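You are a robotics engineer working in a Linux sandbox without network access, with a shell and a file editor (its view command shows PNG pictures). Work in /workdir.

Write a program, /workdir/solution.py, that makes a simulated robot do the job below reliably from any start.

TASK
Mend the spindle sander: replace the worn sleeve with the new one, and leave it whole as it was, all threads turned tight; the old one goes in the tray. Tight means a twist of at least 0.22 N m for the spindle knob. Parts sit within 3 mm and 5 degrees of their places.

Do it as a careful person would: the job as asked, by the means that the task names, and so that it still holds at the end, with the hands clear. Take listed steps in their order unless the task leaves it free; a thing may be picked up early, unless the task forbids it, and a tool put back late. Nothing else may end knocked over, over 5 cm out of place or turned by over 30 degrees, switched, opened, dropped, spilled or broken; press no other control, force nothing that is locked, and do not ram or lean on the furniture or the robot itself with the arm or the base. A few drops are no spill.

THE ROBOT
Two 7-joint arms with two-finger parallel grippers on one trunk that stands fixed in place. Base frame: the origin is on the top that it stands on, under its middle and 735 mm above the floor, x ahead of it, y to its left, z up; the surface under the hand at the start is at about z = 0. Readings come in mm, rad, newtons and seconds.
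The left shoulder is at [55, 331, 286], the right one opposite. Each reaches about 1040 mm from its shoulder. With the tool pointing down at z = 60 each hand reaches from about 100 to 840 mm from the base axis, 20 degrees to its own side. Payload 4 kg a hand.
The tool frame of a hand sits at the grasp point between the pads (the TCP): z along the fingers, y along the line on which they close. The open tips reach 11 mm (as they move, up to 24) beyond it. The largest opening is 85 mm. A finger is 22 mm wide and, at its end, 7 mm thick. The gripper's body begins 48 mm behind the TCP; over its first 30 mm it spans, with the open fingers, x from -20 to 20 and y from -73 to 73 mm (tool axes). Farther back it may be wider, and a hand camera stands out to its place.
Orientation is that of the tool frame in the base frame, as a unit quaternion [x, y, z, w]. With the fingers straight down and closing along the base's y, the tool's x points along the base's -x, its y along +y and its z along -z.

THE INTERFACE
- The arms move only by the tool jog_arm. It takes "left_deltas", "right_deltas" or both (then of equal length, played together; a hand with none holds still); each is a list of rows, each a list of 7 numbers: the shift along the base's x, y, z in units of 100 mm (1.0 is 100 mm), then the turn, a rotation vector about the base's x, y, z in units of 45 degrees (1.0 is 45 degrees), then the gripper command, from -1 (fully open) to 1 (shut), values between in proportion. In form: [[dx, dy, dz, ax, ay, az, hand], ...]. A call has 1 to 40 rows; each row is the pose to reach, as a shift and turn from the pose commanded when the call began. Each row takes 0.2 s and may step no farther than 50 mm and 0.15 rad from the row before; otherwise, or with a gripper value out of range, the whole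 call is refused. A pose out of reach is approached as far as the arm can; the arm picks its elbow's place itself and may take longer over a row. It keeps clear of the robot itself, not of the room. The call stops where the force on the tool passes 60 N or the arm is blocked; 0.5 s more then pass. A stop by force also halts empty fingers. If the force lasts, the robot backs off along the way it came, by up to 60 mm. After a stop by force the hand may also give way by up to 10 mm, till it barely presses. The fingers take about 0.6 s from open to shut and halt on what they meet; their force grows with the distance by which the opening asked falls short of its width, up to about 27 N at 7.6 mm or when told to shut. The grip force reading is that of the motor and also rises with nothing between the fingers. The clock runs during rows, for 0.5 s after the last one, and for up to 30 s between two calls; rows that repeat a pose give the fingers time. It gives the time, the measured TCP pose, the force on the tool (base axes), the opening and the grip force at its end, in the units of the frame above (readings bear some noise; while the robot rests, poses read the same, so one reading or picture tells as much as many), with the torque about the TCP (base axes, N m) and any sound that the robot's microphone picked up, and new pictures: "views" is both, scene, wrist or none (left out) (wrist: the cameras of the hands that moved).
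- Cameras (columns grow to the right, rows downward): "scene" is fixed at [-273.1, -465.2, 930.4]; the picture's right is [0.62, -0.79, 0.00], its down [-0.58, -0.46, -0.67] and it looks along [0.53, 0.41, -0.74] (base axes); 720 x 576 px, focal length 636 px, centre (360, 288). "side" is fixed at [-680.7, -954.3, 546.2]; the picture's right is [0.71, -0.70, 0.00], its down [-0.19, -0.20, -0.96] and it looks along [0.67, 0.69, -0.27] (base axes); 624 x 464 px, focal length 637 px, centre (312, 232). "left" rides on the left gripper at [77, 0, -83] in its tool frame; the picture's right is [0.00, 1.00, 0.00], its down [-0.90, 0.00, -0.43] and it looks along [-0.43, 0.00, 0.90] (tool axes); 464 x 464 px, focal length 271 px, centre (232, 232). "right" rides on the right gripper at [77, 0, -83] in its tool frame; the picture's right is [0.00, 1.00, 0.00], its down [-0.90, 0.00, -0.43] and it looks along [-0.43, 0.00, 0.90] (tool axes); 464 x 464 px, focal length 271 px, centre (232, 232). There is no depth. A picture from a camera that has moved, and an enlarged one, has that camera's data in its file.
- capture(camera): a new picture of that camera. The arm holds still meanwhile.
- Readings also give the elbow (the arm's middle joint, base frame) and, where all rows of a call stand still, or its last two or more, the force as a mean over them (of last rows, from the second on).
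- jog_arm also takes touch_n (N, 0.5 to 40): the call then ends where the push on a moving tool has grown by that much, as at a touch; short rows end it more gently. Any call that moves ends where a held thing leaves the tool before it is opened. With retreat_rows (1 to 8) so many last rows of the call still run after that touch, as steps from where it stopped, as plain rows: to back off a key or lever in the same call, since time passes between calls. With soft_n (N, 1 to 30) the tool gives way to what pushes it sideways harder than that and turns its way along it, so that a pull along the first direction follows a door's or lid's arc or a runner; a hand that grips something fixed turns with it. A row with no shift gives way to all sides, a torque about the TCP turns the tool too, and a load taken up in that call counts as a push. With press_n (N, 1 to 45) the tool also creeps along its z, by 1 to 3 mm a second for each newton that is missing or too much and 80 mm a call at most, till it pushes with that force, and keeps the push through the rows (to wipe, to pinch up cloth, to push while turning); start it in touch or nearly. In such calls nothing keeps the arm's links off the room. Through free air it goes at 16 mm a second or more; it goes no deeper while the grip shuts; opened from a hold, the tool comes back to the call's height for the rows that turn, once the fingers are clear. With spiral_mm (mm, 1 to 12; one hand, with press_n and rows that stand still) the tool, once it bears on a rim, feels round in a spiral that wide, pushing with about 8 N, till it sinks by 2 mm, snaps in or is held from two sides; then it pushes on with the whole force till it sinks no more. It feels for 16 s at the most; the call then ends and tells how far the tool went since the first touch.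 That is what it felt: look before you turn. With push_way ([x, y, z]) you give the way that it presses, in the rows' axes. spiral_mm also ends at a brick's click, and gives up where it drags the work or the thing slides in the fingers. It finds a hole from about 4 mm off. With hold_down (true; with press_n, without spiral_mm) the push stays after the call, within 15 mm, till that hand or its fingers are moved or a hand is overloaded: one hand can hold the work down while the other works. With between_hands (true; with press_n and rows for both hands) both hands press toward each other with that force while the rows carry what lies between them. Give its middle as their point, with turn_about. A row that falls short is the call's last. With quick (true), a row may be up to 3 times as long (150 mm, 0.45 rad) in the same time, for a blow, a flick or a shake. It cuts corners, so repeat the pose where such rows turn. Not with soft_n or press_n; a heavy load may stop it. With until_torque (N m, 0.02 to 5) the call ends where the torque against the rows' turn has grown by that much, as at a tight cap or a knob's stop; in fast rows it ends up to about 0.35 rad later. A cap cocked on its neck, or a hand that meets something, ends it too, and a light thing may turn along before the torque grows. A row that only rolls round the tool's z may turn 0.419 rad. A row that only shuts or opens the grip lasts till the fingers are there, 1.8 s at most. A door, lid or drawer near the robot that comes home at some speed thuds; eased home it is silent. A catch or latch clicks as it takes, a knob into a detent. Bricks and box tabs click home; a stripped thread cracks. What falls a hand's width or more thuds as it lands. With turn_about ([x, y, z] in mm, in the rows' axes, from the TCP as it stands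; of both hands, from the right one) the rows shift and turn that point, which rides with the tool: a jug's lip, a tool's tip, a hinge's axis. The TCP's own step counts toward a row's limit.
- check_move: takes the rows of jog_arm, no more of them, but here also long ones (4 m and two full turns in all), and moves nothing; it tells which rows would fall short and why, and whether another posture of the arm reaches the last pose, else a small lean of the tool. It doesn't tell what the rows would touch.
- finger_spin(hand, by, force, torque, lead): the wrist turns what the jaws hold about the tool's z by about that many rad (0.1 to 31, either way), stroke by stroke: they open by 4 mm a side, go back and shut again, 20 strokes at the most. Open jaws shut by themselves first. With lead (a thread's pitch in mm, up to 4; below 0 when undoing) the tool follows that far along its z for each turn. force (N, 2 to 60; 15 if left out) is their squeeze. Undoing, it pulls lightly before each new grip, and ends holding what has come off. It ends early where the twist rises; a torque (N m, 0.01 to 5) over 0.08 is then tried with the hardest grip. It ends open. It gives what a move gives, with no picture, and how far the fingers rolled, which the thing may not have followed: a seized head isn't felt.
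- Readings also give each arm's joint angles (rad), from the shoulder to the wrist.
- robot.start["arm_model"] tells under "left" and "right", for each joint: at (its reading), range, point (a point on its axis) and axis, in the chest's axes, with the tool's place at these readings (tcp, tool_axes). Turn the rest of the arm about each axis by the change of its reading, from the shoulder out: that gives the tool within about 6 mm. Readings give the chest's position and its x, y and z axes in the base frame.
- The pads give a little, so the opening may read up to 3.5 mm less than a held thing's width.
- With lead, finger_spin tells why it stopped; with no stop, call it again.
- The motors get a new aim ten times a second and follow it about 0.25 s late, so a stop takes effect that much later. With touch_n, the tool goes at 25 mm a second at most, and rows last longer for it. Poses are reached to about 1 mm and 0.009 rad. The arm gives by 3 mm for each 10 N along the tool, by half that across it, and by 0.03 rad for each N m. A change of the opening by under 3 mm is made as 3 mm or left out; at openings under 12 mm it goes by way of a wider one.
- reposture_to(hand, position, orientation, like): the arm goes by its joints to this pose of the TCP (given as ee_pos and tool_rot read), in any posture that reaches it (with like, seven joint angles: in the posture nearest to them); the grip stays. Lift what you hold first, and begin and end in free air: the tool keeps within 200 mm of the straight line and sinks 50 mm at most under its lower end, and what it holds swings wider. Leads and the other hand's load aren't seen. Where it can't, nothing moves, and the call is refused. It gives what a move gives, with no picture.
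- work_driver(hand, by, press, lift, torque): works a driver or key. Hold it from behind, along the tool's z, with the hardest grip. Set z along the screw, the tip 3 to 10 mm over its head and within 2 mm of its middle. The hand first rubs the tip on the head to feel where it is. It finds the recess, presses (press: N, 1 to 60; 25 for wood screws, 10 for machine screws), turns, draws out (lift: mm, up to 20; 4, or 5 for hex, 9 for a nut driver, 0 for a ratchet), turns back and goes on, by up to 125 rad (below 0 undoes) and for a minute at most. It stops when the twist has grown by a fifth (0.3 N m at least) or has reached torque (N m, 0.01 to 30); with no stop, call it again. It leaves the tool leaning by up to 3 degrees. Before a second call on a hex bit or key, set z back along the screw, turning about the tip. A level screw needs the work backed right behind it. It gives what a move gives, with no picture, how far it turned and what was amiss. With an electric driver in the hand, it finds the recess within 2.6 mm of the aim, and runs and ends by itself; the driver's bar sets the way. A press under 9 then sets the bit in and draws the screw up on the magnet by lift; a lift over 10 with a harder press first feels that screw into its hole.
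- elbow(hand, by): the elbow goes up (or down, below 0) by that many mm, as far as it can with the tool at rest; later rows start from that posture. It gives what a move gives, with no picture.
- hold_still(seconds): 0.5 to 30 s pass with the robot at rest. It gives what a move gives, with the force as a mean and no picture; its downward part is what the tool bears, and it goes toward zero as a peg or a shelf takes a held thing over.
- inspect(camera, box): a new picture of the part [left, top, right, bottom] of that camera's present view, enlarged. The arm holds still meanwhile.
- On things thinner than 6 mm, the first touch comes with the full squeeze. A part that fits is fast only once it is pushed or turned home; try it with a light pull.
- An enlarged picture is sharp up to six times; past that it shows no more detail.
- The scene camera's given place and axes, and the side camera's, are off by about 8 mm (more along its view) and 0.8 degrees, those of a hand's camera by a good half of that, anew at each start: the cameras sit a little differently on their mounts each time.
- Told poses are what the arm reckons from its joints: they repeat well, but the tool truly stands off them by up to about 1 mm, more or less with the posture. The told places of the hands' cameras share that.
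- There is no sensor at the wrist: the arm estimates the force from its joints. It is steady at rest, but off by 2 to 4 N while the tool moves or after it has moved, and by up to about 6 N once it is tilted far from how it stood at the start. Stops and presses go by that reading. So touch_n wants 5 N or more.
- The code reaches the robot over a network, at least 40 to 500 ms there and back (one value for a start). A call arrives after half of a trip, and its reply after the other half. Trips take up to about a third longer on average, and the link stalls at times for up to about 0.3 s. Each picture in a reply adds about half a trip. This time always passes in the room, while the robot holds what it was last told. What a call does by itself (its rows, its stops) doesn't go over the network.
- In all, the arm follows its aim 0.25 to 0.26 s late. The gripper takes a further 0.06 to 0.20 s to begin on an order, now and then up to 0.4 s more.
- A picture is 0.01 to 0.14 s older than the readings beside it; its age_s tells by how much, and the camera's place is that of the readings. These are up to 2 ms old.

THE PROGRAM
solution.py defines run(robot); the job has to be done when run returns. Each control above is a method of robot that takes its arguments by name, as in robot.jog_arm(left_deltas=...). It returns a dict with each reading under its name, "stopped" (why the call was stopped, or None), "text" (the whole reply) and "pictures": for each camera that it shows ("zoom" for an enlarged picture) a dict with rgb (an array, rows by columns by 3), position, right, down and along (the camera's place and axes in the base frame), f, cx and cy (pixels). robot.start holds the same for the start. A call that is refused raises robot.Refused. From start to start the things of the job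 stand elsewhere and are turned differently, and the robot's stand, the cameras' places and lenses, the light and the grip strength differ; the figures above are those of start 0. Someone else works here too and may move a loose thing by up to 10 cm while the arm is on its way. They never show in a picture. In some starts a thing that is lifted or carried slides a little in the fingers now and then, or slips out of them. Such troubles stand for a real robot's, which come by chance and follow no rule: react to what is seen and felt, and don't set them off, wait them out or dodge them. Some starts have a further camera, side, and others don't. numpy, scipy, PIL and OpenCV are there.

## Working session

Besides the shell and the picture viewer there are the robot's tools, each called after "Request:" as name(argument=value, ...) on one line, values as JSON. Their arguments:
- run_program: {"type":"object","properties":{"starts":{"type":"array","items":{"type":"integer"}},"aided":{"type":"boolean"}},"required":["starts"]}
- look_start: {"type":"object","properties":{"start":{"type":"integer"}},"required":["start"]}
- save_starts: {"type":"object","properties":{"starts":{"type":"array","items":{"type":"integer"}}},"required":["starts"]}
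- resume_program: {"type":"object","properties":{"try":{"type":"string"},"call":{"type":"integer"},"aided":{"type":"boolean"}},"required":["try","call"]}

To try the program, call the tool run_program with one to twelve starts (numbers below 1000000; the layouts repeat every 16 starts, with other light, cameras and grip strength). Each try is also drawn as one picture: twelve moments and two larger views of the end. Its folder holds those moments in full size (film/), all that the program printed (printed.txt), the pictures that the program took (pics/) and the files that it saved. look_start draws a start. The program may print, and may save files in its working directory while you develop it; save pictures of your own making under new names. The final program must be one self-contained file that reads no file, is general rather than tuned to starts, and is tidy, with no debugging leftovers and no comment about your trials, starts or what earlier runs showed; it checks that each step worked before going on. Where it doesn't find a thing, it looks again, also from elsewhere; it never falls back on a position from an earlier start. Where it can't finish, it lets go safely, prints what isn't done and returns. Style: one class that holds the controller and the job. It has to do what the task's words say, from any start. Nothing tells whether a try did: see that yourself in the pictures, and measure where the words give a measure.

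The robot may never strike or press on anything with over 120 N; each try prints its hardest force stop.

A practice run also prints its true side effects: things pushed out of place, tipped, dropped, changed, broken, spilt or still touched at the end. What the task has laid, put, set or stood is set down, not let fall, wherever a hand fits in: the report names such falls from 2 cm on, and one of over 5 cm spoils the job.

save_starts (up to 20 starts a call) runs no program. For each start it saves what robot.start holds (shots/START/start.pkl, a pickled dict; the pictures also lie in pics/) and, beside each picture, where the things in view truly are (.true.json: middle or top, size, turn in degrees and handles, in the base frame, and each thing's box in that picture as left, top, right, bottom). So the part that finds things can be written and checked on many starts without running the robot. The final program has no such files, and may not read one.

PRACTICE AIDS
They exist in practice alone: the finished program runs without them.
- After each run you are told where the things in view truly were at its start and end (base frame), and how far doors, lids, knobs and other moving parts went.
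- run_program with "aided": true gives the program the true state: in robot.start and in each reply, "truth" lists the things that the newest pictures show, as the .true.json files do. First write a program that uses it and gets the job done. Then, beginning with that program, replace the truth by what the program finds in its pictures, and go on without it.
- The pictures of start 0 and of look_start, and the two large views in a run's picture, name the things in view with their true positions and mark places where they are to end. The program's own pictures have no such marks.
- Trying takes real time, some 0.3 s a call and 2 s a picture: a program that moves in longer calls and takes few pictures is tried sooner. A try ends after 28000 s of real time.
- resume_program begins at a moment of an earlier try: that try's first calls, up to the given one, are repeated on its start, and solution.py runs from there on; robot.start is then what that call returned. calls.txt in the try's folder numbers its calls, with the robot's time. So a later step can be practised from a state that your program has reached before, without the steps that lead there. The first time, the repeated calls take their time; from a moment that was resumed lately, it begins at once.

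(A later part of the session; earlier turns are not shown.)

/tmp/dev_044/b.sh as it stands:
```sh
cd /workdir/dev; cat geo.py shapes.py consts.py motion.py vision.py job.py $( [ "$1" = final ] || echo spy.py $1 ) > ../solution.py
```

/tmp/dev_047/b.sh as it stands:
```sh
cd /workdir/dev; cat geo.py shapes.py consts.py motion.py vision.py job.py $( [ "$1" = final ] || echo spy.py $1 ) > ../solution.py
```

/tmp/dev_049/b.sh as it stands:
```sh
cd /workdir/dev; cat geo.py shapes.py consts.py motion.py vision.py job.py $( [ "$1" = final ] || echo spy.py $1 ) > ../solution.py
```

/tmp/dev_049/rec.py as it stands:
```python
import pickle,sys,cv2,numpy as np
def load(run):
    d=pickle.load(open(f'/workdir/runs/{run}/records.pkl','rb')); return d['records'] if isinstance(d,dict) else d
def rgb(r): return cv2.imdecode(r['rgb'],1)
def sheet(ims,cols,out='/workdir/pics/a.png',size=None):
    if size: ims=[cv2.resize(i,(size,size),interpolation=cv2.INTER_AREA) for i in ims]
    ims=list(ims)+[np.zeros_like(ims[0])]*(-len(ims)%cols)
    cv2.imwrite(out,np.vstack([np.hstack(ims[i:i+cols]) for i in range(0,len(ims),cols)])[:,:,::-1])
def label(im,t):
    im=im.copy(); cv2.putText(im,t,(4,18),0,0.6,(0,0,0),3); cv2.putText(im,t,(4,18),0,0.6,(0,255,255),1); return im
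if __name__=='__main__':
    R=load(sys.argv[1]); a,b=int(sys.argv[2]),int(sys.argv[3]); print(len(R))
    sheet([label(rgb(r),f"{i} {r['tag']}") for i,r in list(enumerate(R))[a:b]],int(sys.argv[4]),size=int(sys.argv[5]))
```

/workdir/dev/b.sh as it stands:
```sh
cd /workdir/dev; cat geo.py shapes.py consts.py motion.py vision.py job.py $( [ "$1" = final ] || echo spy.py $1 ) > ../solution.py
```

```bash
cd /workdir; sed -n 1140,1500p solution.py
```

```text
        goal = self.travel([(cost, pose @ grip) for cost, pose in options], lead_in=lambda _: UP * hover)
        if goal is None:
            raise InterruptedError(f"there is no way for the {self.held}")
        return goal @ self.in_hand

    def lower_onto(self, target, entry=None, touch=TOUCH):
        """Lowers the held thing toward the target pose until it touches. Tells how far above it that was."""
        self.gauge()
        goal = target @ np.linalg.inv(self.in_hand)
        self.nudge(shifted(goal, UP * (self.aim[2, 3] - goal[2, 3])))
        careful = [goal[2, 3]] + ([] if entry is None else [goal[2, 3] + entry - target[2, 3]])
        self.sink(shifted(goal, -8 * UP), careful, touch=touch)
        return self.tool()[2, 3] - goal[2, 3]

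    def let_go(self, target):
        """Leaves the held thing at the target, and tells how far from there it is seen afterwards."""
        name, self.held = self.held, None
        self.place[name] = target
        self.set_opening(self.span + PLAY, bound=True)
        top = max(mapped(target, THINGS[name]["edges"][:, 0])[:, 2].max(), SPINDLE_TOP * (name in self.fitted))
        self.withdraw(top + 50 - self.aim[2, 3])
        return self.confirm(name)

    def support(self, points):
        """The height of what lies under these points; till the sander is found, that of its plate."""
        if "sander" not in self.place:
            return np.full(len(points), PLATE_TOP)
        height = np.where(np.abs(local(self.place["sander"], points)[..., :2]).max(-1) < PLATE, PLATE_TOP, 0.0)
        if "tray" in self.place:
            inside = (np.abs(local(self.place["tray"], points)[..., :2]) < (69, 54)).all(-1)
            height = np.where(inside, TRAY_FLOOR, height)
        return height

    def free_spots(self, name):
        """The (cost, point) of the places with room for the thing and for the upright hand. Those on the plate,
        near the spindle, in the open, and away from the bench's edge and from nooks out of reach are cheap."""
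        sander, radius, on_plate = self.place["sander"], THINGS[name]["radius"], name not in ("guard", "washer")
        grid = lattice(np.arange(-180, 230, 15), np.arange(-255, 330, 15), [0])
        inset = PLATE - np.abs(grid[:, :2]).max(1)
        spots = mapped(sander, grid[(on_plate & (inset > radius + 12)) | (inset < -radius - 16)])
        spots[:, 2] = self.support(spots)
        solids = self.obstacles(skip=["sander", name]) + placed(sander, THINGS["sander"]["solids"][2:])
        room = np.min([distance(solid, spots + z * UP) for solid in solids for z in (20, 70, 110)], 0) - radius
        spots, room = spots[room > 0], room[room > 0]
        yaws = heading(sander) + np.arange(0, 360, 90)
        probes = np.array([frame(spot + 28 * UP, yaw, DOWN) for spot in spots for yaw in yaws])
        served = np.isfinite(self.prospects(probes, shifted(probes, 60 * UP), 60, [name])[0]).reshape(-1, 4).any(1)
        around = np.linalg.norm(spots[:, None] - spots, axis=-1) < 100
        costs = 0.2 * np.linalg.norm((spots - sander[:3, 3])[:, :2], axis=1) + 2 * np.maximum(45 - room, 0)
        costs += 100 * (around & ~served).sum(1) / around.sum(1) - 2 * spots[:, 2]
        costs += np.maximum(THINGS[name]["size"] + 30 + BENCH[0] - local(sander, spots)[:, 0], 0)
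        return list(itertools.compress(zip(costs, spots), served & (room > 12)))

    def waiting_places(self, name, shunned):
        """The (cost, pose) of places where the thing can wait out of the way, and away from the shunned points."""
        guard, fixed, options = name == "guard", {"sander", "leaflet", *self.fitted}, []
        busy = [pose[:3, 3] for other, pose in self.place.items() if other not in fixed] + list(shunned)
        for cost, spot in self.free_spots(name):
            for yaw in (0, -45, -90, -135) if guard else [0]:
                pose = frame(spot, heading(self.place["sander"]) + yaw)
                ends = mapped(pose, [(0, 0, 0), (-66 * guard, 0, 0)])
                near = np.linalg.norm((ends[:, None] - [self.place["sander"][:3, 3], *busy])[..., :2], axis=-1).min(0)
                wanted = [130 * guard] + [175 if guard else 115] * len(busy)
                options.append((cost + 0.6 * abs(yaw) + np.maximum(wanted - near, 0).sum(), pose))
        options = sorted(options, key=lambda option: option[0])
        return options[:300] if guard else self.any_way_round(options[:40], 45)

    @staticmethod
    def any_way_round(options, step):
        """Each of the (cost, pose) options at every heading, in steps of so many degrees."""
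        turns = np.outer(np.radians(range(0, 360, step)), UP)
        return [(cost, turned(pose, turn, pose[:3, 3])) for cost, pose in options for turn in turns]

    def set_down(self, options):
        """Sets the held thing down by feel. Where that isn't as high as was thought, the thing's pose is in doubt."""
        name, target = self.held, self.carry_over(options, 25)
        short = self.lower_onto(target)
        if short < -5:
            self.sink(shifted(self.aim, -20 * UP))
        if short > 5:
            raise InterruptedError(f"the {name} met something on its way down")
        if tilt(target) < ROCKS_BACK[name] + 1:
            target = frame((*target[:2, 3], self.support(target[None, :3, 3])[0]), heading(target))
        self.let_go(target)
        if short < -5:
            self.forget(name)

    def set_aside(self, name, shunned=()):
        self.set_down(self.waiting_places(name, shunned))

    def grounded(self, axes):
        """The pose of the held thing, so turned, with its foot round the origin and it or the fingers just down."""
        pose = frame(axes=axes)
        points = mapped(pose, THINGS[self.held]["edges"][:, 0])
        fingers = mapped(pose @ np.linalg.inv(self.in_hand), skin(hand_solids(self.span)[:6], 16))
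        x, y, z = footing(points[points[:, 2] < points[:, 2].min() + PLATE_TOP])
        return shifted(pose, (-x, -y, -min(z, fingers[:, 2].min() - 1)))

    def stand_up(self, name):
        """Sets the held thing down in the open: upright, or nearly so, or else so that it can be stood up next."""
        grip, lying = np.linalg.inv(self.in_hand), (self.tool() @ self.in_hand)[:3, :3]
        pivots = [self.aim[:3, 1], -self.aim[:3, 1]] if tilt(lying) > 120 else [np.cross(lying[:, 2], UP)]
        nearly = about(np.cross(grip[:3, 2], -UP), min(ROCKS_BACK[name], 180 - tilt(grip)))
        ways = [(0, np.eye(3)), (15, nearly), (140, lying)]
        ways += [(80, about(pivot, tilt(lying) - slant) @ lying) for slant in HALFWAY.get(name, ()) for pivot in pivots
                 if slant < tilt(lying) - 20]
        spots, options = sorted(self.free_spots(name), key=lambda spot: spot[0]), []
        places = self.any_way_round([(cost / 3, frame(spot)) for cost, spot in spots[::len(spots) // 50 + 1]], 24)
        for extra, axes in ways:
            lean = 180 - tilt(axes @ grip[:3, :3])
            if lean < STEEPEST + 1 and sum(cost < extra + 60 for cost, _ in options) < 20:
                extra += 3 * max(lean - 45, 0)
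                options += [(extra + cost, pose) for cost, pose in self.handy(name, self.grounded(axes), places)]
        self.set_down(options)

    def handy(self, name, rest, places):
        """The (cost, pose) of the held thing, resting so, at those of the (cost, place) where the hand can set it
        down, get away from it and take it again."""
        own, places = np.array([cost for cost, _ in places]), np.reshape([place for _, place in places], (-1, 4, 4))
        goals = places @ rest @ np.linalg.inv(self.in_hand)
        fit = gaps(mapped(places @ rest, skin(THINGS[name]["solids"], 12)) + 12 * UP, self.obstacles()) > 9
        fit[fit] = self.prospects(goals[fit], shifted(goals[fit], 25 * UP))[0] < np.inf
        fit[fit] = self.prospects(goals[fit], goals[fit] @ frame(-60 * UP), self.span + PLAY)[0] < np.inf
        if tilt(rest) < ROCKS_BACK[name] + 1:
            standing = frame(rest[:3, 3] * (1, 1, 0), heading(rest))
            width, ways = THINGS[name]["grip"][1], self.grasps(name, standing)[:24:3]
        else:
            width, ways = min(self.holds(name, rest), key=lambda hold: min([np.inf] + [cost for cost, _ in hold[1]]))
        costs = np.full(len(places), np.inf)
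        for cost, tool in sorted(ways, key=lambda way: way[0])[:72:min(len(ways) // 16 + 1, 4)]:
            todo = fit & (costs > cost + 60)
            goals = places[todo] @ tool
            extra = self.prospects(goals, goals @ frame(-60 * UP), width + PLAY)[0]
            costs[todo] = np.minimum(costs[todo], cost + extra)
        return list(itertools.compress(zip(own + costs, places @ rest), costs < np.inf))

    def in_tray(self, name):
        middle = local(self.locate("tray"), mapped(self.locate(name), UP * THINGS[name]["height"] / 2))
        return bool((np.abs(middle) < (50, 36, TRAY_FLOOR + 42)).all())

    def put_in_tray(self, name):
        """Sets the held sleeve down in the tray, standing or lying as it is held, and looks that it is in."""
        axes = (self.tool() @ self.in_hand)[:3, :3]
        standing = tilt(axes) < 30
        rest = frame() if standing else self.grounded(axes)
        for _ in range(4):
            tray = self.locate("tray")
            spots = lattice((-34, 0, 34), (-20, 0, 20), [TRAY_FLOOR]) * (1 if standing else (0.3, 0.3, 1))
            costs = np.linalg.norm(mapped(tray, spots) - SHOULDER, axis=1) / 10 + np.hypot(*spots[:, :2].T) / 4
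            options = [(cost, tray @ frame(spot)) for cost, spot in zip(costs, spots)]
            target = self.carry_over([(cost, pose @ rest) for cost, pose in self.any_way_round(options, 15)], 50)
            if self.confirm("tray") < 6:
                if abs(self.lower_onto(target, entry=35)) < 4:
                    self.let_go(target)
                    if self.in_tray(name):
                        return
                    break
                self.rise(50)
        raise InterruptedError("the worn sleeve didn't come to rest in the tray")

    def fit(self, name):
        """Puts the held thing on the spindle or, the guard, on its pins. Where it sticks, it is lifted off and tried
        a little turned, and then a little to the sides."""
        seat, entry = self.seat(name), THINGS[name]["entry"]
        options = [(0, seat)] if name == "guard" else self.any_way_round([(0, seat)], 15)
        target = self.carry_over(options, (PIN_TOP if name == "guard" else SPINDLE_TOP) + 15 - seat[2, 3])
        entered = entry - seat[2, 3] + (1.3 if "sleeve" in name else -8)
        for miss in OFFSETS:
            short = self.lower_onto(shifted(target, (*miss, 0)), entry)
            for touch in FIRM:
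                if 2.5 < short < entered:
                    short = self.lower_onto(shifted(target, (*miss, 0)), touch=touch)
            if abs(short) < 2.5:
                self.fitted.add(name)
                if self.let_go(target) < 3 or np.linalg.norm((self.locate(name) - seat)[:3, 3]) < 3:
                    return
                break
            self.rise(max(entry + 7 - seat[2, 3] - short, 7))
            if name != "guard":
                target = target @ frame(yaw=-13 * np.sign(self.reading["right_joint angles"][6]))
        raise InterruptedError(f"the {name} didn't go on")

    # ------------------------------------------------------------------ the knob

    def turn_path(self, start, degrees, rate, lead=0.0):
        """Poses that turn the tool round the spindle, rising by lead for each turn to the left."""
        upright = start[2, 2] < -0.99998
        count = int(np.radians(abs(degrees)) / (rate if upright else min(rate, ROW_TURN))) + 1
        return [shifted(turned(start, UP * np.radians(angle), self.place["sander"][:3, 3]), UP * lead * angle / 360)
                for angle in degrees * np.arange(count + 1) / count]

    def free_turn(self, way):
        """How far the wrist can roll that way from here, in whole steps of the knob's lobes."""
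        solids, posture, degrees = self.obstacles(), self.angles()[None], 0
        least = min(15, self.arm_gaps(self.kinematics(posture)[1], solids)[0] - 3)
        for pose in self.turn_path(self.aim, way * 288, np.radians(18.5))[1:]:
            posture, slack = self.solve(pose[None], posture, free=np.ones(7))
            if slack[0] < 0 or self.arm_gaps(self.kinematics(posture)[1], solids)[0] < least:
                break
            degrees = way * (heading(pose) - heading(self.aim)) % 360
        return way * 36 * int((degrees + 1) // 36)

    def feel_axis(self):
        """The gripped knob pulls the hand toward the spindle along the pads' line; that corrects the sander's place."""
        across = self.aim[:3, 1] * (1, 1, 0)
        shift = 0.4 * np.clip((self.tool() - self.aim)[:3, 3] @ across, -2, 2) * across
        for name in ("sander", *self.fitted):
            self.place[name] = shifted(self.place[name], shift)

    def regrip(self, way):
        """Opens, rolls back against the way of the work (with none, to mid range) and takes the knob anew."""
        if self.opening == 0:
            self.set_opening(self.span + PLAY, bound=True)
        knob, yaw = self.place["knob"], heading(self.aim[:3, :3] @ DOWN)
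        start = frame(knob[:3, 3] + UP * THINGS["knob"]["grip"][0], yaw - (yaw - heading(knob) + 18) % 36 + 18, DOWN)
        self.play(line(self.aim, start), bound=True)
        back = self.free_turn(-way) if way else 36 * round((self.free_turn(1) + self.free_turn(-1)) / 72)
        path = self.turn_path(start, back, ROLL_RATE)
        if self.play(path + path[-1:], bound=True):
            raise InterruptedError("the wrist was stopped")
        self.close_on("knob")
        self.feel_axis()

    def stroke(self, way, rate=ROLL_RATE, **options):
        """Turns the gripped knob as far as the wrist goes. Tells whether it was stopped."""
        start, degrees = self.aim, self.free_turn(way)
        stopped = self.play(self.turn_path(start, degrees, rate, PITCH), bound=True, **options)
        if stopped:
            degrees = way * ((way * (heading(self.tool()) - heading(start)) + 20) % 360 - 20)
        self.place["knob"] = shifted(self.place["knob"], UP * PITCH * degrees / 360) @ frame(yaw=degrees)
        return stopped

    def on_thread(self):
        """Tries the gripped knob with a light pull."""
        start, height = self.aim, self.tool()[2, 3]
        self.play([shifted(start, 5 * UP)] * 3, bound=True)
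        if self.tool()[2, 3] - height > 2.8:
            self.place["knob"] = shifted(self.place["knob"], UP * (self.tool()[2, 3] - height))
            return False
        self.play([start] * 2, bound=True)
        return True

    def unscrew(self):
        """Turns the knob, stroke by stroke, till it is off its thread and in the hand."""
        for _ in range(14):
            self.regrip(1)
            if self.stroke(1):
                raise InterruptedError("the knob was stopped")
            if not self.on_thread():
                return
            self.feel_axis()
        raise RuntimeError("the knob doesn't come off")

    def screw_on(self, name):
        """Sets the held knob on the spindle, gives it a turn, and runs it down once a pull shows that it has caught."""
        top = shifted(self.seat(name), UP * (THINGS[name]["entry"] - self.seat(name)[2, 3]))
        grip = np.linalg.inv(self.in_hand)
        options = [(abs(heading((pose @ grip)[:3, :3] @ DOWN)), pose) for _, pose in self.any_way_round([(0, top)], 15)]
        for miss in OFFSETS:
            target = self.carry_over(options, 16)
            if abs(self.lower_onto(shifted(target, (*miss, 0)))) < 2.5:
                self.place[name] = target
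                try:
                    self.play([shifted(self.aim, -1.5 * UP)], bound=True)
                    self.stroke(-1)
                    self.play([shifted(self.aim, 1.5 * UP)], bound=True)
                    caught = self.on_thread()
                finally:
                    pose = self.place.pop(name)
                if caught:
                    self.held, self.place[name] = None, pose
                    self.fitted.add(name)
                    return self.run_down()
            self.rise(12)
        raise InterruptedError("the knob didn't take the thread")

    def run_down(self):
        """Turns the knob down its thread to the collar, and tight."""
        seat_height = self.seat("knob")[2, 3]
        for _ in range(16):
            left = self.place["knob"][2, 3] - seat_height
            self.regrip(-1)
            stopped = self.stroke(-1, ROLL_RATE / 2 if left < 2 else ROLL_RATE, until_torque=0.3)
            if stopped and self.place["knob"][2, 3] - seat_height < 1.2:
                break
        else:
            raise RuntimeError("the knob doesn't run down to its seat")
        self.regrip(0)
        stops = 0
        for _ in range(8):
            self.reading = self.robot.finger_spin(hand="right", by=1.2, force=20, lead=PITCH, torque=TIGHT)
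            self.aim, self.opening = self.tool(), self.reading["right_width"]
            stops = stops + 1 if "torque asked" in (self.reading["stopped"] or "") else 0
            if stops == 2:
                self.place["knob"] = self.seat("knob")
                return self.rise(45)
        raise RuntimeError("the knob doesn't come tight")

    # ------------------------------------------------------------------ the job

    def park_left(self):
        if np.abs(self.angles("left")[:6] - PARKED).max() > 0.3:
            self.swing(self.route(np.r_[PARKED, np.clip(self.angles("left")[6], -2.7, 2.7)], "left") or [], "left")

    def move(self, name, put):
        """Takes the thing and puts it somewhere, beginning anew when that goes amiss. A thing that is still held after
        two such tries is set down and looked at afresh."""
        self.visited = []
        for attempt in range(8):
            try:
                if self.held and attempt % 2 == 0:
                    self.stand_up(self.held)
                    self.forget(name)
                if name == "worn sleeve" and not self.held and self.in_tray(name):
                    return None
                self.take(name)
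                return put(name)
            except (InterruptedError, self.robot.Refused) as error:
                trouble = error
            with contextlib.suppress(InterruptedError):
                self.back_off()
        raise RuntimeError(trouble)

    def back_off(self):
        """Takes the hand out of the work, opened if it holds nothing."""
        if not self.held and self.span:
            self.set_opening(self.span + PLAY)
        self.withdraw(45)

    def give_up(self):
        """Sets down what the hand holds, in the open or else where it is, and takes the hand clear."""
            if self.held:
                self.stand_up(self.held)
        with contextlib.suppress(InterruptedError):
            if self.held:
                self.sink(shifted(self.aim, -UP * self.aim[2, 3]))
        self.held = None
        self.back_off()

    def run(self):
        steps = [(f"take the {name} off", name, self.set_aside) for name in ("guard", "knob", "collar", "washer")]
        steps += [("put the worn sleeve in the tray", "worn sleeve", self.put_in_tray)]
        steps += [(f"put the {name} on", name, self.screw_on if name == "knob" else self.fit)
                  for name in ("new sleeve", "washer", "collar", "knob", "guard")]
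        try:
            self.survey()
            while steps:
                self.move(*steps[0][1:])
                steps.pop(0)
        except Exception as error:  # whatever stops the job, the hand is to end empty and clear
            print(f"Stopped, because {error}. Not done: {'; '.join(step[0] for step in steps)}.")
            self.give_up()
        self.withdraw(80)


def run(robot):
    SanderMender(robot).run()
```

```bash
cd /workdir; cp solution.py /tmp/final_050.py; cp -r dev /tmp/dev_050; cd dev; export OMP_NUM_THREADS=1 OPENBLAS_NUM_THREADS=1; sed -n 1,60p m3.py; echo ------; cat m6.py; echo -----; head -30 mock.py
```

```text
"""fallen (f) or moved (m) things: m3.py mode seed nLayouts [names]"""
from mock import *
import copy,collections
mode=sys.argv[1]; rng=np.random.default_rng(int(sys.argv[2])); names=sys.argv[4:] or ['guard','knob','collar','washer','new sleeve','worn sleeve']
S._log=open(f'/tmp/mock/log_{mode}{sys.argv[2]}.txt','w')
stats=collections.defaultdict(list)
def snap(m,r): return copy.deepcopy((m.place,m.fitted,m.aim,m.opening,m.span,m.reading,r.r,r.cmd,m.real))
def back(m,r,s): m.place,m.fitted,m.aim,m.opening,m.span,m.reading,r.r,r.cmd,m.real=copy.deepcopy(s); m.held=None
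for n in rng.choice(16,int(sys.argv[3]),replace=False):
    r,m=make(n); states=[]; co=m.carry_over; tk=m.take
    def carry(o,h):
        st=snap(m,r); p0=m.tool()@m.in_hand; t=co(o,h); states.append((m.held,st,p0[:3,3],t[:3,3])); return t
    def take(nm):
        if nm not in m.fitted: states.extend([(nm,snap(m,r),None,None)]*int(os.environ.get("REP",2)))
        tk(nm)
    if mode=='f': m.carry_over=carry
    else: m.take=take
    m.run(); m.carry_over=co; m.take=tk
    if mode=="m": print("   ",n,{s[0][:2]:local(s[1][0]["sander"],s[1][0][s[0]][:3,3])[:2].round().astype(int).tolist() for s in states if s[0] in s[1][0]},flush=True)
    for name,st,a,b in states:
        if name not in names or (mode=='f' and name=='washer'): continue
        back(m,r,st); old=m.place.pop(name,None)
        rests=[p for p in m.rests(name) if tilt(p)>10 and (name!='guard' or tilt(p)<170)]
        for _ in range(500):
            if mode=='f':
                pt=a+(b-a)*rng.random()+rng.normal(0,45,3); pt[2]=0; pt[2]=m.support(pt[None])[0]; P=frame(pt,rng.uniform(0,360))@rests[rng.integers(len(rests))]
            else: P=shifted(old,rotation(UP*rng.uniform(0,7))[0]*rng.uniform(45,100)); pt=P[:3,3]
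            pts=mapped(P,THINGS[name]['edges'][:,0])
            if gaps((pts+UP*9)[None],m.obstacles())[0]>(8 if mode=='m' else 1) and (m.support(pts[pts[:,2]<pt[2]+15])==pt[2]).mean()>0.95 and local(m.place['sander'],pt)[0]>-200: break
        m.real[name]=P; m.opening=60; m.withdraw(max(200-m.aim[2,3],1)); cnt=[0]; su=Logged.stand_up
        def stand(nm): cnt[0]+=1; su(m,nm)
        m.stand_up=stand; t0=time.time(); T0=r.t; S.log('#### case',n,name,local(m.place['sander'],pt),tilt(P)); case=(n,name,snap(m,r))
        def put(nm):
            if nm=='worn sleeve': m.put_in_tray(nm)
            else: assert tilt(m.in_hand)>150,'odd grasp'
        try: m.move(name,put); res='ok'
        except (RuntimeError,AssertionError) as e: res=str(e)[:40]
        del m.stand_up
        stats[name].append((res=='ok',cnt[0],time.time()-t0))
        if res!='ok' or cnt[0]>3:
            key=f'{mode}{sys.argv[2]}_{sum(map(len,stats.values()))}'; pickle.dump(case,open(f'/tmp/mock/{key}.pkl','wb'))
            print(key,n,name,'tilt',round(tilt(P)),'at',local(m.place['sander'],pt).round(),'dir',round(np.degrees(np.arctan2(P[1,2],P[0,2]))),res,cnt,round(time.time()-t0),flush=True)
for k,a in stats.items(): a=np.array(a); print(k,int(a[:,0].sum()),'of',len(a),'rounds',np.bincount(a[a[:,0]>0,1].astype(int)),'cpu',a[:,2].mean().round())
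------
"""Replays a failing mock case: m6.py KEY"""
from mock import *
import copy
def case(key):
    n,name,s=pickle.load(open(f'/tmp/mock/{key}.pkl','rb')); r,m=make(n); m.unseen=[]
    m.place,m.fitted,m.aim,m.opening,m.span,m.reading,r.r,r.cmd,m.real=copy.deepcopy(s); m.held=None
    return r,m,name
def show(m,p): q=np.linalg.inv(m.place['sander'])@p; return f"{q[:3,3].round()} tilt {tilt(q):.0f} head {heading(q):.0f} z {q[:3,2].round(2)}"
if __name__=='__main__':
  for key in sys.argv[1:]:
    r,m,name=case(key); print('==',key,name,show(m,m.real[name]),{k[:2]:local(m.place['sander'],v[:3,3])[:2].round().tolist() for k,v in m.place.items() if k not in m.fitted})
    lg=m.let_go; co=m.close_on
    def let_go(t): print('  put',show(m,t),'lean',round(180-tilt(m.aim))); return lg(t)
    def close_on(n): print('  grip',m.span,local(m.place[n],m.aim[:3,3]).round(),'z',(m.aim[:3,2]@m.place[n][:3,:3]).round(2),'lean',round(180-tilt(m.aim))); return co(n)
    m.let_go=let_go; m.close_on=close_on; t0=time.time()
    try: m.move(name,lambda n: m.put_in_tray(n) if n=='worn sleeve' else None); print('  ok',round(time.time()-t0))
    except RuntimeError as e: print('  FAIL',e,round(time.time()-t0))
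-----
"""Kinematic stand-in for the robot, to try the planner offline."""
import sys,pickle,json,time,os,numpy as np
sys.path.insert(0,'/workdir'); os.makedirs('/tmp/mock',exist_ok=True); os.chdir('/tmp/mock')
import solution as S
from solution import *
def truth_pose(n,t):
    c=np.array(t['centre'],float); p=frame((c[0],c[1],t['foot_top_z'][0]),t['yaw']+90*(n!='knob'))
    return p@frame((PINS-32,0,0)) if n=='guard' else p
class Mock:
    Refused=ValueError
    def __init__(s,n):
        s.start=pickle.load(open(f'/workdir/shots/{n}/start.pkl','rb')); s.T={}
        for k in [n]+list(range(n%16,40,16)):
          for cam in pickle.load(open(f'/workdir/shots/{k}/start.pkl','rb'))['pictures']:
            for t in json.load(open(f'/workdir/shots/{k}/pics/000_{cam}.true.json'))['things']:
                if t['name'] in NAMES: s.T.setdefault(NAMES[t['name']],t)
        s.r=dict(s.start); s.k=SanderMender(s); s.cmd={h:s.k.tool(h) for h in('left','right')}; s.t=0; s.turn=0; s.qs=[]
    def finger_spin(s,**k):
        s.r=dict(s.r); s.r['stopped']='the torque asked for'; return s.r
    def update(s,h,p,q,stop=None,text=''):
        r=s.r=dict(s.r); s.cmd[h]=p; P=s.k.kinematics([q],h)[1][0]
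        r.update({h+'_ee_pos':np.round(p[:3,3],1).tolist(),h+'_tool_rot':Rotation.from_matrix(p[:3,:3]).as_quat(),h+'_joint angles':q,h+'_elbow':P[3],'stopped':stop,'text':text,'time':round(s.t,1)})
        if h=='right': s.qs.append(P[3])
        return r
    def reposture_to(s,hand,position,orientation,like):
        p=frame(position,axes=Rotation.from_quat(orientation).as_matrix()); q=np.array(like); s.t+=0.7+np.abs(q-s.r[hand+'_joint angles']).max()/0.33
        if s.m.held: s.top=max(getattr(s,'top',0),(p@s.m.in_hand)[2,3])
        return s.update(hand,p,q)
    def jog_arm(s,**kw):
        h='left' if 'left_deltas' in kw else 'right'; rows=np.array(kw[h+'_deltas']); assert len(rows)<=40
```

```bash
cd /workdir/dev; export OMP_NUM_THREADS=1 OPENBLAS_NUM_THREADS=1; sh b.sh; (timeout 520 python3 m3.py f 31 2 > /tmp/m3f.txt 2>&1 &) ; timeout 520 python3 m3.py m 32 3 > /tmp/m3m.txt 2>&1; sleep 5; cat /tmp/m3f.txt /tmp/m3m.txt
```

```text
    13 {'ne': [-50, -217], 'wa': [-165, 75], 'co': [45, -75], 'kn': [-60, 60], 'gu': [165, 60]}
Traceback (most recent call last):
  File "/workdir/dev/m3.py", line 36, in <module>
    try: m.move(name,put); res='ok'
         ~~~~~~^^^^^^^^^^
  File "/workdir/solution.py", line 1455, in move
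    self.take(name)
    ~~~~~~~~~^^^^^^
  File "/workdir/solution.py", line 1572, in g
    try: return f(s, *a, **k)
                ~^^^^^^^^^^^^
  File "/workdir/solution.py", line 1128, in take
    self.pick_up(name)
    ~~~~~~~~~~~~^^^^^^
  File "/workdir/solution.py", line 1109, in pick_up
    self.usual = self.reach_for(name)
                 ~~~~~~~~~~~~~~^^^^^^
  File "/workdir/solution.py", line 1086, in reach_for
    grasp, way, usual = self.hover_over(name)
                        ~~~~~~~~~~~~~~~^^^^^^
  File "/workdir/solution.py", line 1041, in hover_over
    if name not in self.fitted and not self.push_out(name):
                                       ~~~~~~~~~~~~~^^^^^^
  File "/workdir/solution.py", line 1572, in g
    try: return f(s, *a, **k)
                ~^^^^^^^^^^^^
  File "/workdir/solution.py", line 1079, in push_out
    self.forget(name)
    ~~~~~~~~~~~^^^^^^
  File "/workdir/dev/mock.py", line 63, in forget
    d=(s.aim-f.f_locals['start'])[:3,3]*(1,1,0); d*=max(1-7/np.linalg.norm(d),0); s.real[n]=shifted(s.real[n],d); S.log('PUSHED',n,d); s.pushes=getattr(s,'pushes',0)+1
                                                                                                                                                ~~~~~~~~~~~~~~~~~~~~~^~
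TypeError: unsupported operand type(s) for +: 'method' and 'int'
```

```bash
cd /workdir/dev; export OMP_NUM_THREADS=1 OPENBLAS_NUM_THREADS=1; sed -i "s/s.pushes=getattr(s,'pushes',0)+1/s.npush=getattr(s,'npush',0)+1/" mock.py; timeout 520 python3 m3.py m 32 3 > /tmp/m3m.txt 2>&1; cat /tmp/m3f.txt /tmp/m3m.txt; pgrep -f m3.py
```

```text
f31_6 14 collar tilt 90 at [ 147. -113.    0.] dir -51 the hand has no way to the collar [0] 58
Traceback (most recent call last):
  File "/workdir/dev/m3.py", line 36, in <module>
    try: m.move(name,put); res='ok'
         ~~~~~~^^^^^^^^^^
  File "/workdir/solution.py", line 1455, in move
    self.take(name)
    ~~~~~~~~~^^^^^^
  File "/workdir/solution.py", line 1572, in g
    try: return f(s, *a, **k)
                ~^^^^^^^^^^^^
  File "/workdir/solution.py", line 1128, in take
    self.pick_up(name)
    ~~~~~~~~~~~~^^^^^^
  File "/workdir/solution.py", line 1109, in pick_up
    self.usual = self.reach_for(name)
                 ~~~~~~~~~~~~~~^^^^^^
  File "/workdir/solution.py", line 1086, in reach_for
    grasp, way, usual = self.hover_over(name)
                        ~~~~~~~~~~~~~~~^^^^^^
  File "/workdir/solution.py", line 1041, in hover_over
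    if name not in self.fitted and not self.push_out(name):
                                       ~~~~~~~~~~~~~^^^^^^
  File "/workdir/solution.py", line 1572, in g
    try: return f(s, *a, **k)
                ~^^^^^^^^^^^^
  File "/workdir/solution.py", line 1079, in push_out
    self.forget(name)
    ~~~~~~~~~~~^^^^^^
  File "/workdir/dev/mock.py", line 63, in forget
    d=(s.aim-f.f_locals['start'])[:3,3]*(1,1,0); d*=max(1-7/np.linalg.norm(d),0); s.real[n]=shifted(s.real[n],d); S.log('PUSHED',n,d); s.npush=getattr(s,'npush',0)+1
                                                                                                                                                ~~~~~~~~~~~~~~~~~~~^~
TypeError: unsupported operand type(s) for +: 'method' and 'int'
    13 {'ne': [-50, -217], 'wa': [-165, 75], 'co': [45, -75], 'kn': [-60, 60], 'gu': [165, 60]}
    12 {'ne': [-32, -243], 'wa': [-150, 30], 'co': [-30, 75], 'kn': [-60, -60], 'gu': [165, 60]}
    2 {'ne': [-64, -229], 'wa': [-150, 30], 'co': [-30, 75], 'kn': [-60, -60], 'gu': [165, 60]}
new sleeve 6 of 6 rounds [5 1] cpu 3.0
washer 6 of 6 rounds [4 2] cpu 3.0
collar 6 of 6 rounds [4 2] cpu 4.0
knob 6 of 6 rounds [6] cpu 0.0
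guard 6 of 6 rounds [4 2] cpu 3.0
```

```bash
cd /workdir/dev; export OMP_NUM_THREADS=1 OPENBLAS_NUM_THREADS=1; (timeout 540 python3 m3.py f 31 1 > /tmp/m3f.txt 2>&1 &) ; grep -n "WHOLE\b" l*.py rp.py rec.py | head; timeout 400 python3 l2.py 049_start73 2>&1 | tail -20; while pgrep -f "m3.py f" >/dev/null; do sleep 5; done; cat /tmp/m3f.txt
```

```text
ok  049_start73 24 collar 0 (array([-0., -0.,  0.]), 0, 0) 2
ok  049_start73 37 washer 0 (array([0., 0., 0.]), 0, 0) 1
ok  049_start73 63 washer 0 (array([0., 0., 0.]), 0, 0) 1
ok  049_start73 76 collar 0 (array([0., 0., 0.]), 0, 180) 2
guard 2 of 2 rounds [0 1 1] cpu 16.0
knob 2 of 2 rounds [0 1 1] cpu 32.0
collar 2 of 2 rounds [0 2] cpu 16.0
worn sleeve 1 of 1 rounds [1] cpu 2.0
new sleeve 1 of 1 rounds [0 1] cpu 17.0
```

```bash
cd /workdir; sh dev/b.sh final; cmp solution.py /tmp/final_050.py && echo same
```

```text
same
```

Request:
run_program(starts=[3013,3014,3015,3016,3017,3018,3019,3020,3021,3022,3023,3024])

```text
start 3013: the program ran to its end; ended at 640 s after 310 calls; force stops 0; side effects: none; picture: runs/051_start3013/film.png
truly, at the start (base frame, mm): new sleeve middle [125.0, -157.0, 37.0], turned 104.0 degrees; drum washer middle [186.0, 32.0, 116.0], turned -97.0 degrees; brass collar middle [186.0, 32.0, 127.0], turned -97.0 degrees; spindle guard middle [218.0, 29.0, 101.0], turned -97.0 degrees; spindle knob middle [186.0, 32.0, 147.0], turned -97.0 degrees; worn sleeve middle [186.0, 32.0, 73.0], turned -97.0 degrees; worn tray top [268.0, 259.0, 6.0], turned -97.0 degrees; tray middle [268.0, 259.0, 18.0], turned -97.0 degrees; leaflet middle [290.0, -313.0, 133.0], turned -96.0 degrees
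truly, at the end (base frame, mm): new sleeve middle [185.0, 32.0, 73.0], turned 98.0 degrees; drum washer middle [186.0, 32.0, 116.0], turned -36.0 degrees; brass collar middle [186.0, 33.0, 127.0], turned -52.0 degrees; spindle guard middle [218.0, 29.0, 101.0], turned -96.0 degrees; spindle knob middle [186.0, 32.0, 147.0], turned 37.0 degrees; worn sleeve middle [268.0, 260.0, 43.0], turned -127.0 degrees; worn tray top [268.0, 259.0, 6.0], turned -97.0 degrees; tray middle [268.0, 259.0, 18.0], turned -97.0 degrees; leaflet middle [290.0, -313.0, 133.0], turned -96.0 degrees

start 3014: the program ran to its end; ended at 700 s after 333 calls; force stops 0; side effects: none; picture: runs/051_start3014/film.png
truly, at the start (base frame, mm): new sleeve middle [123.0, -45.0, 37.0], turned -18.0 degrees; drum washer middle [186.0, 132.0, 116.0], turned -96.0 degrees; brass collar middle [186.0, 132.0, 127.0], turned -96.0 degrees; spindle guard middle [218.0, 129.0, 101.0], turned -96.0 degrees; spindle knob middle [186.0, 132.0, 147.0], turned -96.0 degrees; worn sleeve middle [186.0, 132.0, 73.0], turned -96.0 degrees; worn tray top [268.0, 360.0, 6.0], turned -96.0 degrees; leaflet middle [283.0, -210.0, 133.0], turned -95.0 degrees; tray middle [268.0, 360.0, 18.0], turned -96.0 degrees
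truly, at the end (base frame, mm): new sleeve middle [186.0, 132.0, 73.0], turned -69.0 degrees; drum washer middle [187.0, 132.0, 116.0], turned 173.0 degrees; brass collar middle [186.0, 133.0, 127.0], turned -126.0 degrees; spindle guard middle [219.0, 129.0, 101.0], turned -97.0 degrees; spindle knob middle [186.0, 132.0, 147.0], turned 148.0 degrees; worn sleeve middle [269.0, 360.0, 43.0], turned -96.0 degrees; worn tray top [268.0, 360.0, 6.0], turned -97.0 degrees; tray middle [268.0, 360.0, 18.0], turned -97.0 degrees; leaflet middle [283.0, -210.0, 133.0], turned -95.0 degrees

start 3015: the program ran to its end; ended at 633 s after 309 calls; force stops 0; side effects: none; picture: runs/051_start3015/film.png
truly, at the start (base frame, mm): new sleeve middle [355.0, 121.0, 37.0], turned -28.0 degrees; drum washer middle [186.0, 82.0, 116.0], turned -97.0 degrees; brass collar middle [186.0, 82.0, 127.0], turned -97.0 degrees; spindle guard middle [218.0, 79.0, 101.0], turned -97.0 degrees; spindle knob middle [186.0, 82.0, 147.0], turned -97.0 degrees; worn sleeve middle [186.0, 82.0, 73.0], turned -97.0 degrees; worn tray top [268.0, 309.0, 6.0], turned -97.0 degrees; tray middle [268.0, 309.0, 18.0], turned -97.0 degrees; leaflet middle [286.0, -263.0, 133.0], turned -96.0 degrees
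truly, at the end (base frame, mm): new sleeve middle [187.0, 82.0, 73.0], turned -80.0 degrees; drum washer middle [186.0, 82.0, 116.0], turned -97.0 degrees; brass collar middle [186.0, 82.0, 127.0], turned -142.0 degrees; spindle guard middle [219.0, 79.0, 101.0], turned -97.0 degrees; spindle knob middle [186.0, 82.0, 147.0], turned 43.0 degrees; worn sleeve middle [268.0, 309.0, 43.0], turned -96.0 degrees; worn tray top [268.0, 309.0, 6.0], turned -97.0 degrees; tray middle [268.0, 309.0, 18.0], turned -97.0 degrees; leaflet middle [286.0, -263.0, 133.0], turned -96.0 degrees

start 3016: the program ran to its end; ended at 678 s after 316 calls; force stops 0; side effects: none; picture: runs/051_start3016/film.png
truly, at the start (base frame, mm): new sleeve middle [77.0, -128.0, 37.0], turned -54.0 degrees; drum washer middle [186.0, 32.0, 116.0], turned -97.0 degrees; brass collar middle [186.0, 32.0, 127.0], turned -97.0 degrees; spindle guard middle [218.0, 29.0, 101.0], turned -97.0 degrees; spindle knob middle [186.0, 32.0, 147.0], turned -97.0 degrees; worn sleeve middle [186.0, 32.0, 73.0], turned -97.0 degrees; worn tray top [268.0, 259.0, 6.0], turned -97.0 degrees; tray middle [268.0, 259.0, 18.0], turned -97.0 degrees; leaflet middle [280.0, -323.0, 133.0], turned -96.0 degrees
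truly, at the end (base frame, mm): new sleeve middle [186.0, 32.0, 73.0], turned -46.0 degrees; drum washer middle [187.0, 32.0, 116.0], turned -97.0 degrees; brass collar middle [186.0, 32.0, 127.0], turned -52.0 degrees; spindle guard middle [218.0, 28.0, 101.0], turned -96.0 degrees; spindle knob middle [186.0, 32.0, 147.0], turned -112.0 degrees; worn sleeve middle [268.0, 260.0, 43.0], turned -96.0 degrees; worn tray top [268.0, 259.0, 6.0], turned -97.0 degrees; tray middle [268.0, 259.0, 18.0], turned -97.0 degrees; leaflet middle [280.0, -323.0, 133.0], turned -96.0 degrees

start 3017: the program ran to its end; ended at 650 s after 311 calls; force stops 0; side effects: none; picture: runs/051_start3017/film.png
truly, at the start (base frame, mm): new sleeve middle [23.0, 97.0, 37.0], turned -144.0 degrees; drum washer middle [186.0, 132.0, 116.0], turned -96.0 degrees; brass collar middle [186.0, 132.0, 127.0], turned -96.0 degrees; spindle guard middle [218.0, 129.0, 101.0], turned -96.0 degrees; spindle knob middle [186.0, 132.0, 147.0], turned -96.0 degrees; worn sleeve middle [186.0, 132.0, 73.0], turned -96.0 degrees; worn tray top [268.0, 360.0, 6.0], turned -96.0 degrees; leaflet middle [269.0, -229.0, 133.0], turned -96.0 degrees; tray middle [268.0, 360.0, 18.0], turned -96.0 degrees
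truly, at the end (base frame, mm): new sleeve middle [186.0, 132.0, 73.0], turned 179.0 degrees; drum washer middle [186.0, 132.0, 116.0], turned -6.0 degrees; brass collar middle [186.0, 132.0, 127.0], turned 159.0 degrees; spindle guard middle [218.0, 129.0, 101.0], turned -97.0 degrees; spindle knob middle [186.0, 132.0, 147.0], turned 147.0 degrees; worn sleeve middle [268.0, 360.0, 43.0], turned -112.0 degrees; worn tray top [268.0, 360.0, 6.0], turned -97.0 degrees; tray middle [268.0, 360.0, 18.0], turned -97.0 degrees; leaflet middle [269.0, -229.0, 133.0], turned -96.0 degrees

start 3018: the program ran to its end; ended at 659 s after 310 calls; force stops 0; side effects: none; picture: runs/051_start3018/film.png
truly, at the start (base frame, mm): new sleeve middle [85.0, -162.0, 37.0], turned -25.0 degrees; drum washer middle [186.0, 82.0, 116.0], turned -96.0 degrees; brass collar middle [186.0, 82.0, 127.0], turned -96.0 degrees; spindle guard middle [218.0, 79.0, 101.0], turned -96.0 degrees; spindle knob middle [186.0, 82.0, 147.0], turned -96.0 degrees; worn sleeve middle [186.0, 82.0, 73.0], turned -96.0 degrees; worn tray top [268.0, 310.0, 6.0], turned -96.0 degrees; leaflet middle [293.0, -272.0, 133.0], turned -96.0 degrees; tray middle [268.0, 310.0, 18.0], turned -96.0 degrees
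truly, at the end (base frame, mm): new sleeve middle [187.0, 82.0, 73.0], turned -32.0 degrees; drum washer middle [187.0, 82.0, 116.0], turned -97.0 degrees; brass collar middle [187.0, 83.0, 127.0], turned -156.0 degrees; spindle guard middle [218.0, 79.0, 101.0], turned -97.0 degrees; spindle knob middle [186.0, 82.0, 147.0], turned 33.0 degrees; worn sleeve middle [267.0, 309.0, 43.0], turned -97.0 degrees; worn tray top [268.0, 310.0, 6.0], turned -97.0 degrees; tray middle [268.0, 310.0, 18.0], turned -97.0 degrees; leaflet middle [293.0, -272.0, 133.0], turned -96.0 degrees

start 3019: the program ran to its end; ended at 679 s after 323 calls; force stops 0; side effects: none; picture: runs/051_start3019/film.png
truly, at the start (base frame, mm): new sleeve middle [122.0, -93.0, 37.0], turned -167.0 degrees; drum washer middle [186.0, 132.0, 116.0], turned -97.0 degrees; brass collar middle [186.0, 132.0, 127.0], turned -97.0 degrees; spindle guard middle [218.0, 129.0, 101.0], turned -97.0 degrees; spindle knob middle [186.0, 132.0, 147.0], turned -97.0 degrees; worn sleeve middle [186.0, 132.0, 73.0], turned -97.0 degrees; worn tray top [268.0, 359.0, 6.0], turned -97.0 degrees; leaflet middle [292.0, -222.0, 133.0], turned -97.0 degrees; tray middle [268.0, 359.0, 18.0], turned -97.0 degrees
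truly, at the end (base frame, mm): new sleeve middle [186.0, 132.0, 73.0], turned 173.0 degrees; drum washer middle [186.0, 133.0, 116.0], turned 165.0 degrees; brass collar middle [187.0, 133.0, 127.0], turned 173.0 degrees; spindle guard middle [219.0, 129.0, 101.0], turned -97.0 degrees; spindle knob middle [186.0, 132.0, 147.0], turned 152.0 degrees; worn sleeve middle [267.0, 360.0, 43.0], turned -96.0 degrees; worn tray top [268.0, 359.0, 6.0], turned -97.0 degrees; tray middle [268.0, 359.0, 18.0], turned -97.0 degrees; leaflet middle [292.0, -222.0, 133.0], turned -97.0 degrees

start 3020: the program ran to its end; ended at 651 s after 318 calls; force stops 0; side effects: none; picture: runs/051_start3020/film.png
truly, at the start (base frame, mm): new sleeve middle [125.0, -105.0, 37.0], turned -73.0 degrees; drum washer middle [186.0, 132.0, 116.0], turned -97.0 degrees; brass collar middle [186.0, 132.0, 127.0], turned -97.0 degrees; spindle guard middle [218.0, 129.0, 101.0], turned -97.0 degrees; spindle knob middle [186.0, 132.0, 147.0], turned -97.0 degrees; worn sleeve middle [186.0, 132.0, 73.0], turned -97.0 degrees; worn tray top [268.0, 359.0, 6.0], turned -97.0 degrees; leaflet middle [280.0, -219.0, 133.0], turned -93.0 degrees; tray middle [268.0, 359.0, 18.0], turned -97.0 degrees
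truly, at the end (base frame, mm): new sleeve middle [187.0, 132.0, 73.0], turned -80.0 degrees; drum washer middle [186.0, 132.0, 116.0], turned 174.0 degrees; brass collar middle [186.0, 132.0, 127.0], turned -127.0 degrees; spindle guard middle [219.0, 128.0, 101.0], turned -96.0 degrees; spindle knob middle [186.0, 132.0, 147.0], turned 153.0 degrees; worn sleeve middle [268.0, 360.0, 43.0], turned -97.0 degrees; worn tray top [268.0, 359.0, 6.0], turned -97.0 degrees; tray middle [268.0, 359.0, 18.0], turned -97.0 degrees; leaflet middle [280.0, -219.0, 133.0], turned -93.0 degrees

start 3021: the program ran to its end; ended at 696 s after 314 calls; force stops 0; side effects: none; picture: runs/051_start3021/film.png
truly, at the start (base frame, mm): new sleeve middle [110.0, -177.0, 37.0], turned 98.0 degrees; drum washer middle [186.0, 32.0, 116.0], turned -97.0 degrees; brass collar middle [186.0, 32.0, 127.0], turned -97.0 degrees; spindle guard middle [218.0, 29.0, 101.0], turned -97.0 degrees; spindle knob middle [186.0, 32.0, 147.0], turned -97.0 degrees; worn sleeve middle [186.0, 32.0, 73.0], turned -97.0 degrees; worn tray top [268.0, 259.0, 6.0], turned -97.0 degrees; tray middle [268.0, 259.0, 18.0], turned -97.0 degrees; leaflet middle [281.0, -319.0, 133.0], turned -99.0 degrees
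truly, at the end (base frame, mm): new sleeve middle [186.0, 32.0, 73.0], turned 91.0 degrees; drum washer middle [186.0, 32.0, 116.0], turned -141.0 degrees; brass collar middle [186.0, 33.0, 127.0], turned -51.0 degrees; spindle guard middle [218.0, 28.0, 101.0], turned -96.0 degrees; spindle knob middle [186.0, 32.0, 147.0], turned 45.0 degrees; worn sleeve middle [267.0, 260.0, 43.0], turned -96.0 degrees; worn tray top [268.0, 259.0, 6.0], turned -97.0 degrees; tray middle [268.0, 259.0, 18.0], turned -97.0 degrees; leaflet middle [281.0, -319.0, 133.0], turned -99.0 degrees

start 3022: the program ran to its end; ended at 671 s after 315 calls; force stops 0; side effects: none; picture: runs/051_start3022/film.png
truly, at the start (base frame, mm): new sleeve middle [41.0, -91.0, 37.0], turned -12.0 degrees; drum washer middle [186.0, 32.0, 116.0], turned -97.0 degrees; brass collar middle [186.0, 32.0, 127.0], turned -97.0 degrees; spindle guard middle [218.0, 29.0, 101.0], turned -97.0 degrees; spindle knob middle [186.0, 32.0, 147.0], turned -97.0 degrees; worn sleeve middle [186.0, 32.0, 73.0], turned -97.0 degrees; worn tray top [268.0, 259.0, 6.0], turned -97.0 degrees; tray middle [268.0, 259.0, 18.0], turned -97.0 degrees; leaflet middle [277.0, -323.0, 133.0], turned -93.0 degrees
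truly, at the end (base frame, mm): new sleeve middle [186.0, 32.0, 73.0], turned -139.0 degrees; drum washer middle [186.0, 32.0, 116.0], turned -96.0 degrees; brass collar middle [187.0, 33.0, 127.0], turned -112.0 degrees; spindle guard middle [219.0, 29.0, 101.0], turned -97.0 degrees; spindle knob middle [186.0, 32.0, 147.0], turned 38.0 degrees; worn sleeve middle [267.0, 260.0, 43.0], turned -97.0 degrees; worn tray top [268.0, 259.0, 6.0], turned -97.0 degrees; tray middle [268.0, 259.0, 18.0], turned -97.0 degrees; leaflet middle [277.0, -323.0, 133.0], turned -93.0 degrees

start 3023: the program ran to its end; ended at 752 s after 330 calls; force stops 0; side effects: none; picture: runs/051_start3023/film.png
truly, at the start (base frame, mm): new sleeve middle [24.0, -105.0, 37.0], turned -111.0 degrees; drum washer middle [186.0, 132.0, 116.0], turned -97.0 degrees; brass collar middle [186.0, 132.0, 127.0], turned -97.0 degrees; spindle guard middle [218.0, 129.0, 101.0], turned -97.0 degrees; spindle knob middle [186.0, 132.0, 147.0], turned -97.0 degrees; worn sleeve middle [186.0, 132.0, 73.0], turned -97.0 degrees; worn tray top [268.0, 359.0, 6.0], turned -97.0 degrees; leaflet middle [292.0, -222.0, 133.0], turned -97.0 degrees; tray middle [268.0, 359.0, 18.0], turned -97.0 degrees
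truly, at the end (base frame, mm): new sleeve middle [186.0, 132.0, 73.0], turned 77.0 degrees; drum washer middle [186.0, 132.0, 116.0], turned 173.0 degrees; brass collar middle [186.0, 132.0, 127.0], turned 173.0 degrees; spindle guard middle [218.0, 128.0, 101.0], turned -96.0 degrees; spindle knob middle [186.0, 132.0, 147.0], turned 147.0 degrees; worn sleeve middle [268.0, 360.0, 43.0], turned -97.0 degrees; worn tray top [268.0, 359.0, 6.0], turned -97.0 degrees; tray middle [268.0, 359.0, 18.0], turned -97.0 degrees; leaflet middle [292.0, -222.0, 133.0], turned -97.0 degrees

start 3024: the program ran to its end; ended at 704 s after 324 calls; force stops 0; side effects: none; picture: runs/051_start3024/film.png
truly, at the start (base frame, mm): new sleeve middle [59.0, -134.0, 37.0], turned -141.0 degrees; drum washer middle [186.0, 32.0, 116.0], turned -96.0 degrees; brass collar middle [186.0, 32.0, 127.0], turned -96.0 degrees; spindle guard middle [218.0, 29.0, 101.0], turned -96.0 degrees; spindle knob middle [186.0, 32.0, 147.0], turned -96.0 degrees; worn sleeve middle [186.0, 32.0, 73.0], turned -96.0 degrees; worn tray top [268.0, 260.0, 6.0], turned -96.0 degrees; leaflet middle [293.0, -322.0, 133.0], turned -96.0 degrees; tray middle [268.0, 260.0, 18.0], turned -96.0 degrees
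truly, at the end (base frame, mm): new sleeve middle [185.0, 32.0, 73.0], turned -132.0 degrees; drum washer middle [187.0, 33.0, 116.0], turned -96.0 degrees; brass collar middle [186.0, 33.0, 127.0], turned -148.0 degrees; spindle guard middle [218.0, 28.0, 101.0], turned -96.0 degrees; spindle knob middle [186.0, 32.0, 147.0], turned 41.0 degrees; worn sleeve middle [267.0, 260.0, 43.0], turned -97.0 degrees; worn tray top [268.0, 260.0, 6.0], turned -97.0 degrees; tray middle [268.0, 260.0, 18.0], turned -97.0 degrees; leaflet middle [293.0, -322.0, 133.0], turned -96.0 degrees
```

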